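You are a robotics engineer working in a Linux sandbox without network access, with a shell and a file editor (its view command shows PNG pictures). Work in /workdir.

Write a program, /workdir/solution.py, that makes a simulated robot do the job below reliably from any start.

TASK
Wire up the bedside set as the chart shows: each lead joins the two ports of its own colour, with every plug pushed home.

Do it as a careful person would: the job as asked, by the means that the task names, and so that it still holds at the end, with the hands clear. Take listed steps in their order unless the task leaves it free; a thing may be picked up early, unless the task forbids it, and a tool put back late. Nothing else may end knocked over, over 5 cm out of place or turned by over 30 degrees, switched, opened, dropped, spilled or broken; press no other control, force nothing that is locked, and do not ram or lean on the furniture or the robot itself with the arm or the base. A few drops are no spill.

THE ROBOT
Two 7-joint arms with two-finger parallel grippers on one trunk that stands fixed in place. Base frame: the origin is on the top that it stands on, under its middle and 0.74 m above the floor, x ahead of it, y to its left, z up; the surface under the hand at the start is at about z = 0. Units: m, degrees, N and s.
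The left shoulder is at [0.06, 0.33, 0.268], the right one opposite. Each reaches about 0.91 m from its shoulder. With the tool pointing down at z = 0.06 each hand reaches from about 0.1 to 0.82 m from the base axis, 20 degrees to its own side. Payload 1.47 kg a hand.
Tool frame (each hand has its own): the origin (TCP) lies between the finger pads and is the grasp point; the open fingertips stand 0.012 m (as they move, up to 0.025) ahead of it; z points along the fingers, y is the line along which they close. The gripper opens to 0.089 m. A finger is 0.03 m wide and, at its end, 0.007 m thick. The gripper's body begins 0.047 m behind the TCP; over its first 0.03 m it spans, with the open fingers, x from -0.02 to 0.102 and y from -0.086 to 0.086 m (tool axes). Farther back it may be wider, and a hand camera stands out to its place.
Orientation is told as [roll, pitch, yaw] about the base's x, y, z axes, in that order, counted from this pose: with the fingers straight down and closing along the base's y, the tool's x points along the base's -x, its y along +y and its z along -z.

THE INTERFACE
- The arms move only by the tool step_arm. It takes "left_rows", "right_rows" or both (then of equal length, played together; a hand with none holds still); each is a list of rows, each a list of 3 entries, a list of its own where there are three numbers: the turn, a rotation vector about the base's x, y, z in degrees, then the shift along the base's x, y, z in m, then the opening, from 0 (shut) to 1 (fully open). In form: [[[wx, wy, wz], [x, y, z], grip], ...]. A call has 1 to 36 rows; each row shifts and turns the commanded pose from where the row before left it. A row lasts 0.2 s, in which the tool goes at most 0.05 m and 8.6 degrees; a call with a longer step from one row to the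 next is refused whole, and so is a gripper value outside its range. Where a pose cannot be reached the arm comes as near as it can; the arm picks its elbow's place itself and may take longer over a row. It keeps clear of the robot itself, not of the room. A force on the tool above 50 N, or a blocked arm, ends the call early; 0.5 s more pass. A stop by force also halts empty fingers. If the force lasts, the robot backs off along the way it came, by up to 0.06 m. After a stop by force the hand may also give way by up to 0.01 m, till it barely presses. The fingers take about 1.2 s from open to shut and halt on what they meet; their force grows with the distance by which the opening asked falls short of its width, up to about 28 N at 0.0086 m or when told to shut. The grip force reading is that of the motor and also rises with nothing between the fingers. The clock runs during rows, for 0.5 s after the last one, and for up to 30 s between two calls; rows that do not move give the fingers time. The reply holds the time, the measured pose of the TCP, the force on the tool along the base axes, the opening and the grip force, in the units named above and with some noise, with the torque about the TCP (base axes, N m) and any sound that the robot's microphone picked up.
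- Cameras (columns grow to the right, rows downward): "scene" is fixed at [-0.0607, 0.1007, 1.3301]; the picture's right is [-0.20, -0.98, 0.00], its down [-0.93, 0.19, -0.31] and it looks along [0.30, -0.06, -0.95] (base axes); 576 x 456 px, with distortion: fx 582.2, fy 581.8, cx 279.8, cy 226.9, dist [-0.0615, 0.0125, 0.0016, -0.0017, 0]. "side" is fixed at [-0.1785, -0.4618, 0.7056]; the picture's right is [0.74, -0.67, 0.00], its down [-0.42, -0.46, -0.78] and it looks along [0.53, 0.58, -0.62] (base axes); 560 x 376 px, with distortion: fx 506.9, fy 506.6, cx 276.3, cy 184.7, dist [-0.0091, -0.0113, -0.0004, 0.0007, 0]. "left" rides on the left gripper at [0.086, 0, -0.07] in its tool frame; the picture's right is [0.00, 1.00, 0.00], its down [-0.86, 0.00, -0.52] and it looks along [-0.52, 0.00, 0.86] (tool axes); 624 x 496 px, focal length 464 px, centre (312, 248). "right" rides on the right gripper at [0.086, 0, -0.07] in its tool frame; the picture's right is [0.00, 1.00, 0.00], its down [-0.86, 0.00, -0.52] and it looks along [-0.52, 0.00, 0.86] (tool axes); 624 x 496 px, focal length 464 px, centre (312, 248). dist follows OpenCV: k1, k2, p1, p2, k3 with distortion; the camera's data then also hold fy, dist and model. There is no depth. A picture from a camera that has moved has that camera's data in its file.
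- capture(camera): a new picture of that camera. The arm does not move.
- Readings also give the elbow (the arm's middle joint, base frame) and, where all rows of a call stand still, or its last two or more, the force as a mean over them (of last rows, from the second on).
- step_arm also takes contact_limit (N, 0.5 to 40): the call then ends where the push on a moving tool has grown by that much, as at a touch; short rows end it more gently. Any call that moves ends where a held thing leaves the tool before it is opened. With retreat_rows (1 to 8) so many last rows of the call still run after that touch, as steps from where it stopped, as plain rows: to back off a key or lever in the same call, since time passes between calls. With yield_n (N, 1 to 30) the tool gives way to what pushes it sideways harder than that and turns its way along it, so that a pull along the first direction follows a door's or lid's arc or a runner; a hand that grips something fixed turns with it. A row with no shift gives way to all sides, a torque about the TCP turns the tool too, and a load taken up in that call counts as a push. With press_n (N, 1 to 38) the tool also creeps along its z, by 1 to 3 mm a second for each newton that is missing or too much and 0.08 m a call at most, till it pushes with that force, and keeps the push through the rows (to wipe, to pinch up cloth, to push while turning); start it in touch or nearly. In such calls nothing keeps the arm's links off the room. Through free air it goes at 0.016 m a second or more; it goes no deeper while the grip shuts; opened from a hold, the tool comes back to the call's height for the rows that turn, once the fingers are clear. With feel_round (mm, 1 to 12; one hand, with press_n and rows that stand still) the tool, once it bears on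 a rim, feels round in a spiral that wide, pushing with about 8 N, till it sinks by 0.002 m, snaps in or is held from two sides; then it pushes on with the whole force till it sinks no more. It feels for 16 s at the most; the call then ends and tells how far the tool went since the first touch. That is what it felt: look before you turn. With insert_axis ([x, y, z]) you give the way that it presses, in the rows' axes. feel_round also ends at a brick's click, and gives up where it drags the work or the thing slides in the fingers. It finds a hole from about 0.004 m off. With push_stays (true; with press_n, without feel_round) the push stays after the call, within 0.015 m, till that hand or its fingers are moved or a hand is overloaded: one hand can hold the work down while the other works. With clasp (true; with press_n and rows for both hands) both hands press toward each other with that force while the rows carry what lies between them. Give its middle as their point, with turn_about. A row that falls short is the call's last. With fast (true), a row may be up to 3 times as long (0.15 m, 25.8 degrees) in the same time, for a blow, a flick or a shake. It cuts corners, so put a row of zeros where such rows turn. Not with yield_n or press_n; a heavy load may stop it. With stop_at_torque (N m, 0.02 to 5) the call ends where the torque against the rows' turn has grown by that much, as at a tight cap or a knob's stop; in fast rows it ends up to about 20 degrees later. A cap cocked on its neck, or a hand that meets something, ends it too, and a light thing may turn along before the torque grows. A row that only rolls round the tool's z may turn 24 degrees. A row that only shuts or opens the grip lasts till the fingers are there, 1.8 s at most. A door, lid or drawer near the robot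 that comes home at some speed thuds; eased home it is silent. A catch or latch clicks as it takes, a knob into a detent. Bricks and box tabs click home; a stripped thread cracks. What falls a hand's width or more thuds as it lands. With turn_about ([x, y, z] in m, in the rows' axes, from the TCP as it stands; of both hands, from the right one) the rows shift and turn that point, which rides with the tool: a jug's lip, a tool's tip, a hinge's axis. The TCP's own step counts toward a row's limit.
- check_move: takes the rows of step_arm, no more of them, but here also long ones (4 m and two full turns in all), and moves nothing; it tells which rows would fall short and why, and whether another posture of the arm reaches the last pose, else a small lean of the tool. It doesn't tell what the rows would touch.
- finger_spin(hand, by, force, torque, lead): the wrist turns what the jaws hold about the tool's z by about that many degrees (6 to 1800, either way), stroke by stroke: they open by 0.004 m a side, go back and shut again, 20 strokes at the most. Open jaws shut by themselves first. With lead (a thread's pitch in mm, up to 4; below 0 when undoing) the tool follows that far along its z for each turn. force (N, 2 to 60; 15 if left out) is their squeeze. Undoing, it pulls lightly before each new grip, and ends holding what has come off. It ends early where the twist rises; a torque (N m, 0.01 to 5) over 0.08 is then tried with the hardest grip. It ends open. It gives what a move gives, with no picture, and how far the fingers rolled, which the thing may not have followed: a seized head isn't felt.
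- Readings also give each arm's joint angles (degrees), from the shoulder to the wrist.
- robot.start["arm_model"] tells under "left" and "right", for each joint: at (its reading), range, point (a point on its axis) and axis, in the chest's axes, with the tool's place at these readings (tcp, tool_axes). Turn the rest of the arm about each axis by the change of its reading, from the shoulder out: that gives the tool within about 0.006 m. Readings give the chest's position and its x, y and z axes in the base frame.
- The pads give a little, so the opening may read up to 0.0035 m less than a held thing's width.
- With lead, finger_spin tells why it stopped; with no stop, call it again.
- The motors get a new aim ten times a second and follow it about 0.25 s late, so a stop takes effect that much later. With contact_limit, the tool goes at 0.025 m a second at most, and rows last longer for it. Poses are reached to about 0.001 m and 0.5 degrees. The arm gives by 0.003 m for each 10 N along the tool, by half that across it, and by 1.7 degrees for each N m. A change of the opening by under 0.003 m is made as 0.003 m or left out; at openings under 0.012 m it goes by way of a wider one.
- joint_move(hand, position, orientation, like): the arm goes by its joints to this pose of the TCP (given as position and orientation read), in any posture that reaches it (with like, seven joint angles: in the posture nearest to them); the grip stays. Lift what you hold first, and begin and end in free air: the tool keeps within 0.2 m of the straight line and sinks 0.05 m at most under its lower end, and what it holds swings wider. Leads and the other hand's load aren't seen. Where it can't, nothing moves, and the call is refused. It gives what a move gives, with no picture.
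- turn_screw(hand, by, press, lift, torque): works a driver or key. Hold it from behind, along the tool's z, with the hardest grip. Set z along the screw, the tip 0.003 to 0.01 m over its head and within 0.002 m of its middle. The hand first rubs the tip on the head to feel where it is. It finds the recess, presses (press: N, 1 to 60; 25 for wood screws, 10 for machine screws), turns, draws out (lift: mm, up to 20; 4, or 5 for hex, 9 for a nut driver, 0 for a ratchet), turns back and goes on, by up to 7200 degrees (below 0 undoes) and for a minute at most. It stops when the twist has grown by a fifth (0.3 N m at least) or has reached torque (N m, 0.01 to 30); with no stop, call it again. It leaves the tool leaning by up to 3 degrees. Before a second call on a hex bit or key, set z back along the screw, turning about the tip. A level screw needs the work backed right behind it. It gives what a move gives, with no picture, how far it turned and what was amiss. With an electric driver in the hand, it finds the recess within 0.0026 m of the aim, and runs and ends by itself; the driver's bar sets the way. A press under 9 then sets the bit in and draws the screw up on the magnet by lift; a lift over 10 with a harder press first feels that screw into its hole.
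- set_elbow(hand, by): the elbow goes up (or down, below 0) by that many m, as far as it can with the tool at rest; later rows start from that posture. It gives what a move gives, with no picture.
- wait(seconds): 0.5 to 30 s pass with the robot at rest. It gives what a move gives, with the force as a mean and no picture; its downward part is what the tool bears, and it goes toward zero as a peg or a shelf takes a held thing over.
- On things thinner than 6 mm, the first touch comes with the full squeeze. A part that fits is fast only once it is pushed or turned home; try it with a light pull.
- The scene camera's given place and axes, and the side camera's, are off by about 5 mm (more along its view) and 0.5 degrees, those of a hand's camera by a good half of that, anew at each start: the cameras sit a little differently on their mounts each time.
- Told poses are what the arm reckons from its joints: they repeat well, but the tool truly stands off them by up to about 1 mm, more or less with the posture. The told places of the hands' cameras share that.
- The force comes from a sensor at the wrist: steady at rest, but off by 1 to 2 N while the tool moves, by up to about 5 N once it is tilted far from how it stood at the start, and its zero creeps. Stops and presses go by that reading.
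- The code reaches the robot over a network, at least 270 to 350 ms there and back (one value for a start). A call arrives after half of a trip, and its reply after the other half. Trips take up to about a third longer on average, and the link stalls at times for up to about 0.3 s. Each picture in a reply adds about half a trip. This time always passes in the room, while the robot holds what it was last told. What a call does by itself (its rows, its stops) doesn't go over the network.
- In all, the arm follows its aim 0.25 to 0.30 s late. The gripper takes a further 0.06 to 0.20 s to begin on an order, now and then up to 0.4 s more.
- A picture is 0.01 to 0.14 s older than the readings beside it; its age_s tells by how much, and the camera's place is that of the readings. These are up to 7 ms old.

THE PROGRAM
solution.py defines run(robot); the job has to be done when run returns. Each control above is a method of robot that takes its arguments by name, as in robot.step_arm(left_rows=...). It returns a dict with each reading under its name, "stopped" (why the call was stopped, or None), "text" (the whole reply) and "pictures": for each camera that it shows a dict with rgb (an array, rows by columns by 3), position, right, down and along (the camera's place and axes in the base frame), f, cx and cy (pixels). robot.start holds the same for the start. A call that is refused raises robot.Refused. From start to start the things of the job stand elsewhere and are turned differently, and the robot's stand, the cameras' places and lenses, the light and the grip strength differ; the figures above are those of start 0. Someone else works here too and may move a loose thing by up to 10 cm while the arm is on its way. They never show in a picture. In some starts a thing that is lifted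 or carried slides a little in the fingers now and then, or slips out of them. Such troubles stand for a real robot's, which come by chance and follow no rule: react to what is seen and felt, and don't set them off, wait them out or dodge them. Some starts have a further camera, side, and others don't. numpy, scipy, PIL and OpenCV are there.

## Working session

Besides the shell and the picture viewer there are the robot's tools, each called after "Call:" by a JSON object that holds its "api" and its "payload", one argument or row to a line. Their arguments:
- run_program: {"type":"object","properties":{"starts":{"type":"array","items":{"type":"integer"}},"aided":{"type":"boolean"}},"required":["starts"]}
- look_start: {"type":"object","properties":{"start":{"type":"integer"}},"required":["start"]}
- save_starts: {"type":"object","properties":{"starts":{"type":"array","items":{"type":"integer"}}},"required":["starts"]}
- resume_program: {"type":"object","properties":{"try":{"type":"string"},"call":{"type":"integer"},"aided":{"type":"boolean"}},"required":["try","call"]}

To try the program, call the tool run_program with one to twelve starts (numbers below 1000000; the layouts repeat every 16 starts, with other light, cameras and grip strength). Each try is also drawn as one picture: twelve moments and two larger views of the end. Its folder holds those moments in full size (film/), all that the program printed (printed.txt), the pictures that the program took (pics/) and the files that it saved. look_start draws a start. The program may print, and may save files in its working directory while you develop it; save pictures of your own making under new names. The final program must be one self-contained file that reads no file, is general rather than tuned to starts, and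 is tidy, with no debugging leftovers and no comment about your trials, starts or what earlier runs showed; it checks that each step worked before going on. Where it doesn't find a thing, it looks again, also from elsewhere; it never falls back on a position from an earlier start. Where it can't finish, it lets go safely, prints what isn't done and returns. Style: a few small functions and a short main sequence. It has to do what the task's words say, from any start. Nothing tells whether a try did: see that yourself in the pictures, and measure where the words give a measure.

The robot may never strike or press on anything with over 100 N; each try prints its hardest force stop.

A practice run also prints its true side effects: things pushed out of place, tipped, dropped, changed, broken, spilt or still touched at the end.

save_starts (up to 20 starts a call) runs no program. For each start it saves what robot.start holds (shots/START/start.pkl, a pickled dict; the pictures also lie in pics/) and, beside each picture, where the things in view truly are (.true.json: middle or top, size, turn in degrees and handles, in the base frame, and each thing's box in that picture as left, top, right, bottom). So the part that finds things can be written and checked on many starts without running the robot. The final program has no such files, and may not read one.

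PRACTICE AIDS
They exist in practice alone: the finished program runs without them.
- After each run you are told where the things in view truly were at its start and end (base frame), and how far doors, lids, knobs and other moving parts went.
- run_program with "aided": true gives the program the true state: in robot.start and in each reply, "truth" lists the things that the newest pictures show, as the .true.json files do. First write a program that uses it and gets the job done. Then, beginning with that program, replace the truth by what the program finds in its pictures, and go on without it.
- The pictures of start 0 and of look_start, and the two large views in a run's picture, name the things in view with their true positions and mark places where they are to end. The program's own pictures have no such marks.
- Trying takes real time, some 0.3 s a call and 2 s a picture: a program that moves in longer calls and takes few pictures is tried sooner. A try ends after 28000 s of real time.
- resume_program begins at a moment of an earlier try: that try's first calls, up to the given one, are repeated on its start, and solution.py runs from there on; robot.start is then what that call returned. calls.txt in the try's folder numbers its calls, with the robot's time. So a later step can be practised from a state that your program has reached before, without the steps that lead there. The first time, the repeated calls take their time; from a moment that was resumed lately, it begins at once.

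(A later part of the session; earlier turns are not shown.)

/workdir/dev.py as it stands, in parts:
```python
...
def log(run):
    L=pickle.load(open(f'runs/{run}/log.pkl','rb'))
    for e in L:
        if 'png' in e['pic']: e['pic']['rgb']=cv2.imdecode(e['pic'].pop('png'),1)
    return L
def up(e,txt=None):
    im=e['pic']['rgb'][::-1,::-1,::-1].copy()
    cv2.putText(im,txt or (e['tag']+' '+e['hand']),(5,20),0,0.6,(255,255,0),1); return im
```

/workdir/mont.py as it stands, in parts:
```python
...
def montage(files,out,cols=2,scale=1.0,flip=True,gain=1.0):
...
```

```bash
cd /workdir && ls && cat dev.py && cat exp_lib.py && cat base.py && cat mont.py && ls runs
```

```text
base.py
dev.py
exp_lib.py
mont.py
pics
pr.py
runs
shots
solution.py
start0
t1.py
t2.py
t3.py
v
import numpy as np, cv2, json, glob, os
def load(f):
    f=f[:-4] if f.endswith('.png') else f
    c=json.load(open(f+'.json'))
    c={k:(np.array(v) if isinstance(v,list) else v) for k,v in c.items()}
    c['rgb']=cv2.imread(f+'.png')[:,:,::-1].copy()
    return c
def ray(c,u,v):
    d=c['along']+c['right']*(u-c['cx'])/c['f']+c['down']*(v-c['cy'])/c['f']
    return d/np.linalg.norm(d)
def onplane(c,u,v,ax,val):
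    d=ray(c,u,v); return c['position']+d*(val-c['position'][ax])/d[ax]
def proj(c,P):
    q=np.asarray(P)-c['position']; z=q@c['along']
    return np.stack([c['cx']+c['f']*(q@c['right'])/z, c['cy']+c['f']*(q@c['down'])/z],-1)
def tri(rays):
    A=np.zeros((3,3)); b=np.zeros(3)
    for o,d in rays:
        M=np.eye(3)-np.outer(d,d); A+=M; b+=M@o
    p=np.linalg.solve(A,b)
    return p,[round(1000*float(np.linalg.norm(np.cross(p-o,d))),2) for o,d in rays]
import pickle
def log(run):
    L=pickle.load(open(f'runs/{run}/log.pkl','rb'))
    for e in L:
        if 'png' in e['pic']: e['pic']['rgb']=cv2.imdecode(e['pic'].pop('png'),1)
    return L
def up(e,txt=None):
    im=e['pic']['rgb'][::-1,::-1,::-1].copy()
    cv2.putText(im,txt or (e['tag']+' '+e['hand']),(5,20),0,0.6,(255,255,0),1); return im
import numpy as np, pickle, time
from scipy.spatial.transform import Rotation as Rot
np.set_printoptions(precision=4,suppress=True,linewidth=200)
R0=np.diag([-1.,1,-1])
def rot(rpy): return Rot.from_euler('xyz',rpy,degrees=True).as_matrix()@R0
class Arm:
    def __init__(s,robot,name):
        s.r=robot; s.n=name; s.last=robot.start; s.g=1.0; s.cp=s.p; s.cR=s.R
    @property
    def p(s): return np.array(s.last[s.n+'_position'])
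    @property
    def R(s): return rot(s.last[s.n+'_orientation'])
    def show(s,tag=''):
        l=s.last; n=s.n
        extra=[x for x in l['text'].split('\n') if not x.startswith(('left','right','chest','t:'))]
        print(f"t={l['t']} {n} {tag} cmd",s.cp,'at',s.p,l[n+'_orientation'],'F',l[n+'_ft_force'],'T',l[n+'_wrist_torque'],'w',l[n+'_grip_width'],l[n+'_grasp_force'],extra)
    def step(s,rows,tag='',**k):
        s.last=s.r.step_arm(**{s.n+'_rows':rows},**k)
        for w,d,g in rows:
            s.cp=s.cp+d; s.cR=Rot.from_rotvec(w,degrees=True).as_matrix()@s.cR
        if s.last['stopped'] or 'press_n' in k or 'yield_n' in k: s.cp=s.p; s.cR=s.R
        s.show(tag); return s.last
    def go(s,p,R=None,g=None,v=0.04,tag='',**k):
        if g is not None: s.g=g
        if R is None: R=s.cR
        d=np.array(p)-s.cp; w=Rot.from_matrix(R@s.cR.T).as_rotvec(degrees=True)
        n=int(max(1,np.ceil(np.linalg.norm(d)/v),np.ceil(np.linalg.norm(w)/8)))
        return s.step([[list(w/n),list(d/n),s.g]]*n,tag,**k)
    def grip(s,g,n=1):
        s.g=g; return s.step([[[0,0,0],[0,0,0],g]]*n,'grip')
    def still(s,n,tag='',**k): return s.step([[[0,0,0],[0,0,0],s.g]]*n,tag,**k)
    def look(s,c=None):
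        r=s.r.capture(camera=c or s.n); s.truth=r.get('truth'); 
        if s.truth:
            T=s.truth['things'] if isinstance(s.truth,dict) else s.truth
            print('   truth',[(t['name'],t['centre'],t['yaw'],t['tilt']) for t in T if 'plug' in t['name']])
        return r
import numpy as np, pickle, time
from scipy.spatial.transform import Rotation as Rot
np.set_printoptions(precision=4,suppress=True,linewidth=200)
R0=np.diag([-1.,1,-1])
def rot(rpy): return Rot.from_euler('xyz',rpy,degrees=True).as_matrix()@R0
LOG=[]
class Arm:
    def __init__(s,robot,name):
        s.r=robot; s.n=name; s.sg=1 if name=='left' else -1; s.last=robot.start; s.g=1.0; s.cp=s.p; s.cR=s.R
    @property
    def p(s): return np.array(s.last[s.n+'_position'])
    @property
    def R(s): return rot(s.last[s.n+'_orientation'])
    def show(s,tag=''):
        l=s.last; n=s.n
        extra=[x[:90] for x in l['text'].split('\n') if not x.startswith(('left','right','chest','t:'))]
        print(f"t={l['t']} {n} {tag}",'at',s.p,l[n+'_orientation'],'F',l[n+'_ft_force'],'w',l[n+'_grip_width'],l[n+'_grasp_force'],'elb',round(l[n+'_elbow'][1],3),'j7',l[n+'_joint angles'][6],extra)
    def step(s,rows,tag='',**k):
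        s.last=s.r.step_arm(**{s.n+'_rows':rows},**k)
        for w,d,g in rows:
            s.cp=s.cp+d; s.cR=Rot.from_rotvec(w,degrees=True).as_matrix()@s.cR
        if s.last['stopped'] or 'press_n' in k or 'yield_n' in k: s.cp=s.p; s.cR=s.R
        s.show(tag); return s.last
    def go(s,p,R=None,g=None,v=0.04,tag='',**k):
        if g is not None: s.g=g
        if R is None: R=s.cR
        d=np.array(p)-s.cp; w=Rot.from_matrix(R@s.cR.T).as_rotvec(degrees=True)
        n=int(max(1,np.ceil(np.linalg.norm(d)/v),np.ceil(np.linalg.norm(w)/8)))
        return s.step([[list(w/n),list(d/n),s.g]]*n,tag,**k)
    def elbow(s,lim=0.40):
        if abs(s.last[s.n+'_elbow'][1])>lim:
            s.last=s.r.set_elbow(hand=s.n,by=0.2); s.show('elbow')
    def grip(s,g,n=1):
        s.g=g; return s.step([[[0,0,0],[0,0,0],g]]*n,'grip')
    def still(s,n,tag='',**k): return s.step([[[0,0,0],[0,0,0],s.g]]*n,tag,**k)
    def look(s,tag,**kw):
        r=s.r.capture(camera=s.n); 
        pic=dict(r['pictures'][s.n]); ok,enc=__import__('cv2').imencode('.png',pic.pop('rgb')); pic['png']=enc
        LOG.append(dict(tag=tag,hand=s.n,pic=pic,truth=r['truth'],p=s.p,R=s.R,w=s.last[s.n+'_grip_width'],**kw))
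        return r['truth']
PORTS={'blue':[0.295,-0.01],'yellow':[0.16,0.04],'red':[-0.06,-0.28],'green':[-0.11,-0.225]}
DIM={'blue':(0.0125,0.013,0.007,0.016),'yellow':(0.0125,0.013,0.007,0.016),'red':(0.014,0.010,0.0063,0.0125),'green':(0.012,0.014,0.0063,0.0125)}
def things(T): return T['things'] if isinstance(T,dict) else T
def near(T,col,p):
    c=[t for t in things(T) if t['name']==col+' plug']
    return min(c,key=lambda t:np.linalg.norm(np.array(t['centre'])[:2]-np.array(p)[:2])) if c else None
def over(A): A.go([0.34,0.17*A.sg,0.36],rot([0,18,0]),1,tag='over'); A.elbow()
def park(A): A.go([0.36,0.34*A.sg,0.34],rot([0,0,30*A.sg]),tag='park'); A.elbow()
def one(A,col,t,port):
    front,nose,zax,wid=DIM[col]; back=0.021
    for k in range(3):
        h=(t['yaw']+90+90)%180-90; e=np.array([np.cos(np.radians(h)),np.sin(np.radians(h)),0])
        g=np.array([t['centre'][0],t['centre'][1],0])+e*(front-back)
        az=np.degrees(np.arctan2(0.33-A.sg*g[1],g[0]-0.06)); hy=A.sg*max(A.sg*h,-(az+22))
        A.go(g+[0,0,0.13],rot([0,0,hy]),(wid+0.012)/0.089,tag='hover'); A.elbow(0.43)
        t2=near(A.look('hover',col=col),col,t['centre'])
        moved=np.linalg.norm(np.array(t2['centre'])-t['centre']); t=t2
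        if moved<0.002: break
        print('### MOVED',col,moved)
    if g[0]+0.02+0.045*abs(e[1])>port[0]: print('### too near',col,g); return
    A.go(g+[0,0,0.05],tag='low'); A.look('low',col=col)
    A.go(g+[0,0,0.0262],contact_limit=5,v=0.005,tag='down')
    A.grip(0,1); t=near(A.look('gripped',col=col),col,A.p); print('### gripped',col,A.R.T@(t['centre']-A.p),t['yaw'],t['tilt'])
    drop=A.p[2]-zax
    A.go(A.cp+[-0.005,0,0.045],v=0.02,tag='lift')
    t=near(A.look('lifted',col=col),col,A.p); print('### lifted',col,A.R.T@(t['centre']-A.p),t['yaw'],t['tilt'])
    tgt=np.array([port[0]-nose-back,port[1],port[2]+drop])
    A.go([min(A.cp[0],port[0]-0.09),A.cp[1],A.cp[2]],v=0.02,tag='back')
    A.go([port[0]-0.09,port[1],A.cp[2]],rot([0,0,0]),v=0.02,tag='carry')
    t=near(A.look('carried',col=col),col,A.p); print('### carried',col,A.R.T@(t['centre']-A.p),t['yaw'],t['tilt'])
    A.go(tgt-[0.008,0,0],v=0.02,tag='front')
    t=near(A.look('front',col=col),col,A.p); print('### front',col,A.R.T@(t['centre']-A.p),t['yaw'],t['tilt'])
    if A.last[A.n+'_grip_width']>0.005:
        A.go(A.cp+[0.012,0,0],v=0.003,contact_limit=3,tag='touch')
        r=A.still(10,'feel',press_n=28,feel_round=4,insert_axis=[1,0,0])
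        t=near(A.look('in',col=col),col,A.p); print('### in',col,A.R.T@(t['centre']-A.p),t['centre'],t['yaw'],t['tilt'],'snap' in r['text'])
    A.grip((wid+0.012)/0.089)
    A.go(A.cp+[-0.003,0,0.04],v=0.02,tag='up')
    A.go(A.cp+[-0.03,0,0.04],tag='up'); A.look('after',col=col)
def run(robot):
    try: main(robot)
    finally: pickle.dump(LOG,open('log.pkl','wb'))
def main(robot):
    L=Arm(robot,'left'); R=Arm(robot,'right')
    hs=[t for t in things(robot.start['truth']) if 'handset' in t['name']][0]['centre']
    dx,dy=hs[0]-0.503,hs[1]-0.362
    print(robot.start['right_elbow'])
    for A in (L,R): A.elbow(); 
    for A in (L,R): park(A)
    for A in (L,R):
        A.go([0.33,0.20*A.sg,0.17],rot([0,-18,20*A.sg]),1); A.look('ports')
        A.go([0.31,0.10*A.sg,0.17],rot([0,-18,10*A.sg]),1); A.look('ports')
        A.go([0.30,0.0*A.sg,0.17],rot([0,-18,0]),1); A.look('ports')
        over(A); A.look('over'); park(A)
    for it in range(8):
        over(L); over(R); T=things(L.look('over'))+things(R.look('over'))
        if it==0: done=set()
        c=[]
        for col in PORTS:
            P=sorted({tuple(t['centre']):t for t in T if t['name']==col+' plug'}.values(),key=lambda t:-t['centre'][1])
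            if len(P)>2: P=[P[0],P[-1]]
            for i,t in enumerate(P):
                if (col,i) not in done and t['centre'][2]<0.02: c.append((t['centre'][0],col,i,t))
        if not c: break
        _,col,i,t=max(c,key=lambda a:a[0]); done.add((col,i))
        A,B=(L,R) if col in ('blue','yellow') else (R,L)
        park(B)
        one(A,col,t,(0.4285+dx,PORTS[col][i]+dy,0.036))
    over(L); over(R); L.look('over'); R.look('over')
import sys, cv2, numpy as np, os
def montage(files,out,cols=2,scale=1.0,flip=True,gain=1.0):
    ims=[]
    for f in files:
        im=cv2.imread(f) if isinstance(f,str) else f
        if isinstance(f,str) and flip and ('left' in f or 'right' in f): im=im[::-1,::-1].copy()
        im=np.clip(im*gain,0,255).astype(np.uint8)
        im=cv2.resize(im,(int(624*scale),int(496*scale)),interpolation=cv2.INTER_CUBIC if scale>1 else cv2.INTER_AREA)
        if isinstance(f,str): cv2.putText(im,os.path.basename(f)[:-4],(5,20),0,0.6,(255,255,0),1)
        ims.append(im)
    while len(ims)%cols: ims.append(np.zeros_like(ims[0]))
    cv2.imwrite(out,np.vstack([np.hstack(ims[i:i+cols]) for i in range(0,len(ims),cols)]))
if __name__=='__main__':
    montage(sys.argv[4:],sys.argv[1],int(sys.argv[2]),float(sys.argv[3]))
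002_start0
003_start0
004_start0
005_start2
006_start0
007_start0
007_start1
007_start11
007_start7
008_start0
```

```bash
cd /workdir && cat solution.py && cat pr.py && ls shots/0 shots/0/pics && cat shots/0/pics/*scene.true.json | head -c 6000; nproc; free -g
```

```text
import numpy as np, pickle, time
from scipy.spatial.transform import Rotation as Rot
np.set_printoptions(precision=4,suppress=True,linewidth=200)
R0=np.diag([-1.,1,-1])
def rot(rpy): return Rot.from_euler('xyz',rpy,degrees=True).as_matrix()@R0
class Arm:
    def __init__(s,robot,name):
        s.r=robot; s.n=name; s.last=robot.start; s.g=1.0; s.cp=s.p; s.cR=s.R
    @property
    def p(s): return np.array(s.last[s.n+'_position'])
    @property
    def R(s): return rot(s.last[s.n+'_orientation'])
    def show(s,tag=''):
        l=s.last; n=s.n
        extra=[x for x in l['text'].split('\n') if not x.startswith(('left','right','chest','t:'))]
        print(f"t={l['t']} {n} {tag} cmd",s.cp,'at',s.p,l[n+'_orientation'],'F',l[n+'_ft_force'],'T',l[n+'_wrist_torque'],'w',l[n+'_grip_width'],l[n+'_grasp_force'],extra)
    def step(s,rows,tag='',**k):
        s.last=s.r.step_arm(**{s.n+'_rows':rows},**k)
        for w,d,g in rows:
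            s.cp=s.cp+d; s.cR=Rot.from_rotvec(w,degrees=True).as_matrix()@s.cR
        if s.last['stopped'] or 'press_n' in k or 'yield_n' in k: s.cp=s.p; s.cR=s.R
        s.show(tag); return s.last
    def go(s,p,R=None,g=None,v=0.04,tag='',**k):
        if g is not None: s.g=g
        if R is None: R=s.cR
        d=np.array(p)-s.cp; w=Rot.from_matrix(R@s.cR.T).as_rotvec(degrees=True)
        n=int(max(1,np.ceil(np.linalg.norm(d)/v),np.ceil(np.linalg.norm(w)/8)))
        return s.step([[list(w/n),list(d/n),s.g]]*n,tag,**k)
    def grip(s,g,n=1):
        s.g=g; return s.step([[[0,0,0],[0,0,0],g]]*n,'grip')
    def still(s,n,tag='',**k): return s.step([[[0,0,0],[0,0,0],s.g]]*n,tag,**k)
    def look(s,c=None):
        r=s.r.capture(camera=c or s.n); s.truth=r.get('truth'); 
        if s.truth:
            T=s.truth['things'] if isinstance(s.truth,dict) else s.truth
            print('   truth',[(t['name'],t['centre'],t['yaw'],t['tilt']) for t in T if 'plug' in t['name']])
        return r
def run(robot):
    A=Arm(robot,'right'); A.g=0
    def setup(dy,dz,name):
        print('=====',name,dy,dz)
        A.go([0.392,-0.2803+dy,0.0555+dz],rot([0,0,0])); 
        A.go(A.cp+[0.01,0,0],v=0.002,contact_limit=3,tag='touch')
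    def out():
        A.look(); A.still(2,'after')
        A.go(A.cp-[0.022,0,0],v=0.004,tag='pull'); A.look()
    setup(0,0,'plain press'); A.still(15,'press',press_n=24,insert_axis=[1,0,0]); out()
    setup(0.002,0.002,'feel low then press'); A.still(10,'feel',press_n=9,feel_round=4,insert_axis=[1,0,0]); A.still(15,'press',press_n=24,insert_axis=[1,0,0]); out()
    setup(-0.002,-0.002,'feel turn_about')
    try: A.still(10,'feel',press_n=24,feel_round=4,insert_axis=[1,0,0],turn_about=[0.02,0,-0.0195])
    except Exception as e: print('refused',e)
    out()
    setup(-0.003,0.0,'feel low then rows'); A.still(10,'feel',press_n=8,feel_round=4,insert_axis=[1,0,0]); A.go(A.cp+[0.025,0,0],v=0.003,contact_limit=22,tag='push'); out()
import sys
prev=None
for l in open(sys.argv[1]):
    if l.startswith('   truth'):
        T=eval(l.split('truth')[1]); d=[t for t in T if prev and t not in prev]; prev=T
        if d: print('      truth',d)
    else: print(l.rstrip()[:400].replace("; the commanded pose now lies on the row's line, as far along as the tool got",'').replace('; the commanded pose is now the measured one',''))
shots/0:
pics
start.pkl

shots/0/pics:
000_left.json
000_left.png
000_left.true.json
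000_right.json
000_right.png
000_right.true.json
000_scene.json
000_scene.png
000_scene.true.json
000_side.json
000_side.png
000_side.true.json
{"time_s": 0.0, "things": [{"name": "blue lead", "centre": [0.189, 0.124, 0.002], "corners": [[0.166, 0.257, 0.002], [0.213, -0.017, 0.002], [0.307, -0.017, 0.007], [0.241, 0.306, 0.006]], "top_z": 0.007, "box": [167, 241, 310, 329]}, {"name": "blue plug", "centre": [0.268, 0.302, 0.007], "size": [0.016, 0.014, 0.051], "yaw": -93.0, "tilt": 90, "foot_top_z": [0.0, 0.014], "box": [164, 271, 173, 292]}, {"name": "blue plug", "centre": [0.33, -0.012, 0.007], "size": [0.016, 0.014, 0.051], "yaw": -79.0, "tilt": 90, "foot_top_z": [0.0, 0.014], "box": [289, 222, 301, 242]}, {"name": "yellow lead", "centre": [0.264, 0.165, 0.003], "corners": [[0.236, 0.128, 0.002], [0.295, 0.089, 0.007], [0.329, 0.215, 0.007], [0.25, 0.208, 0.002]], "top_z": 0.007, "box": [197, 251, 259, 287]}, {"name": "yellow plug", "centre": [0.351, 0.206, 0.007], "size": [0.016, 0.014, 0.051], "yaw": -113.0, "tilt": 90, "foot_top_z": [0.0, 0.014], "box": [199, 230, 208, 252]}, {"name": "yellow plug", "centre": [0.318, 0.086, 0.007], "size": [0.016, 0.014, 0.051], "yaw": -97.0, "tilt": 90, "foot_top_z": [0.0, 0.014], "box": [252, 234, 259, 255]}, {"name": "green lead", "centre": [0.309, -0.179, 0.003], "corners": [[0.279, -0.208, 0.002], [0.339, -0.253, 0.006], [0.375, -0.133, 0.006], [0.295, -0.139, 0.002]], "top_z": 0.006, "box": [337, 206, 395, 242]}, {"name": "green plug", "centre": [0.397, -0.143, 0.006], "size": [0.012, 0.012, 0.052], "yaw": -115.0, "tilt": 90, "foot_top_z": [0.0, 0.013], "box": [339, 187, 346, 207]}, {"name": "green plug", "centre": [0.363, -0.257, 0.006], "size": [0.012, 0.012, 0.052], "yaw": -99.0, "tilt": 90, "foot_top_z": [0.0, 0.013], "box":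 [388, 191, 394, 211]}, {"name": "red lead", "centre": [0.286, -0.194, 0.002], "corners": [[0.259, -0.098, 0.002], [0.276, -0.28, 0.002], [0.375, -0.314, 0.005], [0.36, -0.07, 0.006]], "top_z": 0.006, "box": [316, 190, 418, 259]}, {"name": "red plug", "centre": [0.381, -0.069, 0.006], "size": [0.012, 0.012, 0.048], "yaw": -86.0, "tilt": 90, "foot_top_z": [0.0, 0.012], "box": [310, 199, 318, 218]}, {"name": "red plug", "centre": [0.399, -0.304, 0.006], "size": [0.012, 0.012, 0.048], "yaw": -72.0, "tilt": 90, "foot_top_z": [0.0, 0.013], "box": [400, 175, 412, 192]}, {"name": "cordless handset", "centre": [0.503, 0.362, 0.078], "size": [0.044, 0.144, 0.024], "yaw": -90.0, "tilt": 0, "foot_top_z": [0.066, 0.09], "box": [128, 169, 136, 196]}, {"name": "wiring chart", "centre": [0.699, 0.023, 0.15], "size": [0.42, 0.08, 0.3], "yaw": -99.0, "tilt": 0, "foot_top_z": [0.0, 0.3], "box": [147, 26, 348, 115]}]}2
               total        used        free      shared  buff/cache   available
Mem:               3           0           3           0           0           3
Swap:              0           0           0
```

```bash
cd /workdir && python3 - <<'E'
from dev import *
from mont import montage
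L=log('007_start0')
print([(i,e['tag'],e['hand']) for i,e in enumerate(L)][:40])
montage([up(e) for e in L[:8]],'v/a1.png',4,0.8)
montage([up(e) for e in L[10:18]],'v/a2.png',4,0.8)
E
python3 mont.py v/a3.png 2 1.2 shots/0/pics/000_scene.png shots/0/pics/000_side.png shots/2/pics/000_scene.png shots/11/pics/000_scene.png
```

```text
[(0, 'ports', 'left'), (1, 'ports', 'left'), (2, 'ports', 'left'), (3, 'over', 'left'), (4, 'ports', 'right'), (5, 'ports', 'right'), (6, 'ports', 'right'), (7, 'over', 'right'), (8, 'over', 'left'), (9, 'over', 'right'), (10, 'hover', 'right'), (11, 'low', 'right'), (12, 'gripped', 'right'), (13, 'lifted', 'right'), (14, 'carried', 'right'), (15, 'front', 'right'), (16, 'in', 'right'), (17, 'after', 'right'), (18, 'over', 'left'), (19, 'over', 'right'), (20, 'hover', 'right'), (21, 'low', 'right'), (22, 'gripped', 'right'), (23, 'lifted', 'right'), (24, 'carried', 'right'), (25, 'front', 'right'), (26, 'in', 'right'), (27, 'after', 'right'), (28, 'over', 'left'), (29, 'over', 'right'), (30, 'hover', 'right'), (31, 'low', 'right'), (32, 'gripped', 'right'), (33, 'lifted', 'right'), (34, 'carried', 'right'), (35, 'front', 'right'), (36, 'in', 'right'), (37, 'after', 'right'), (38, 'over', 'left'), (39, 'over', 'right')]
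```

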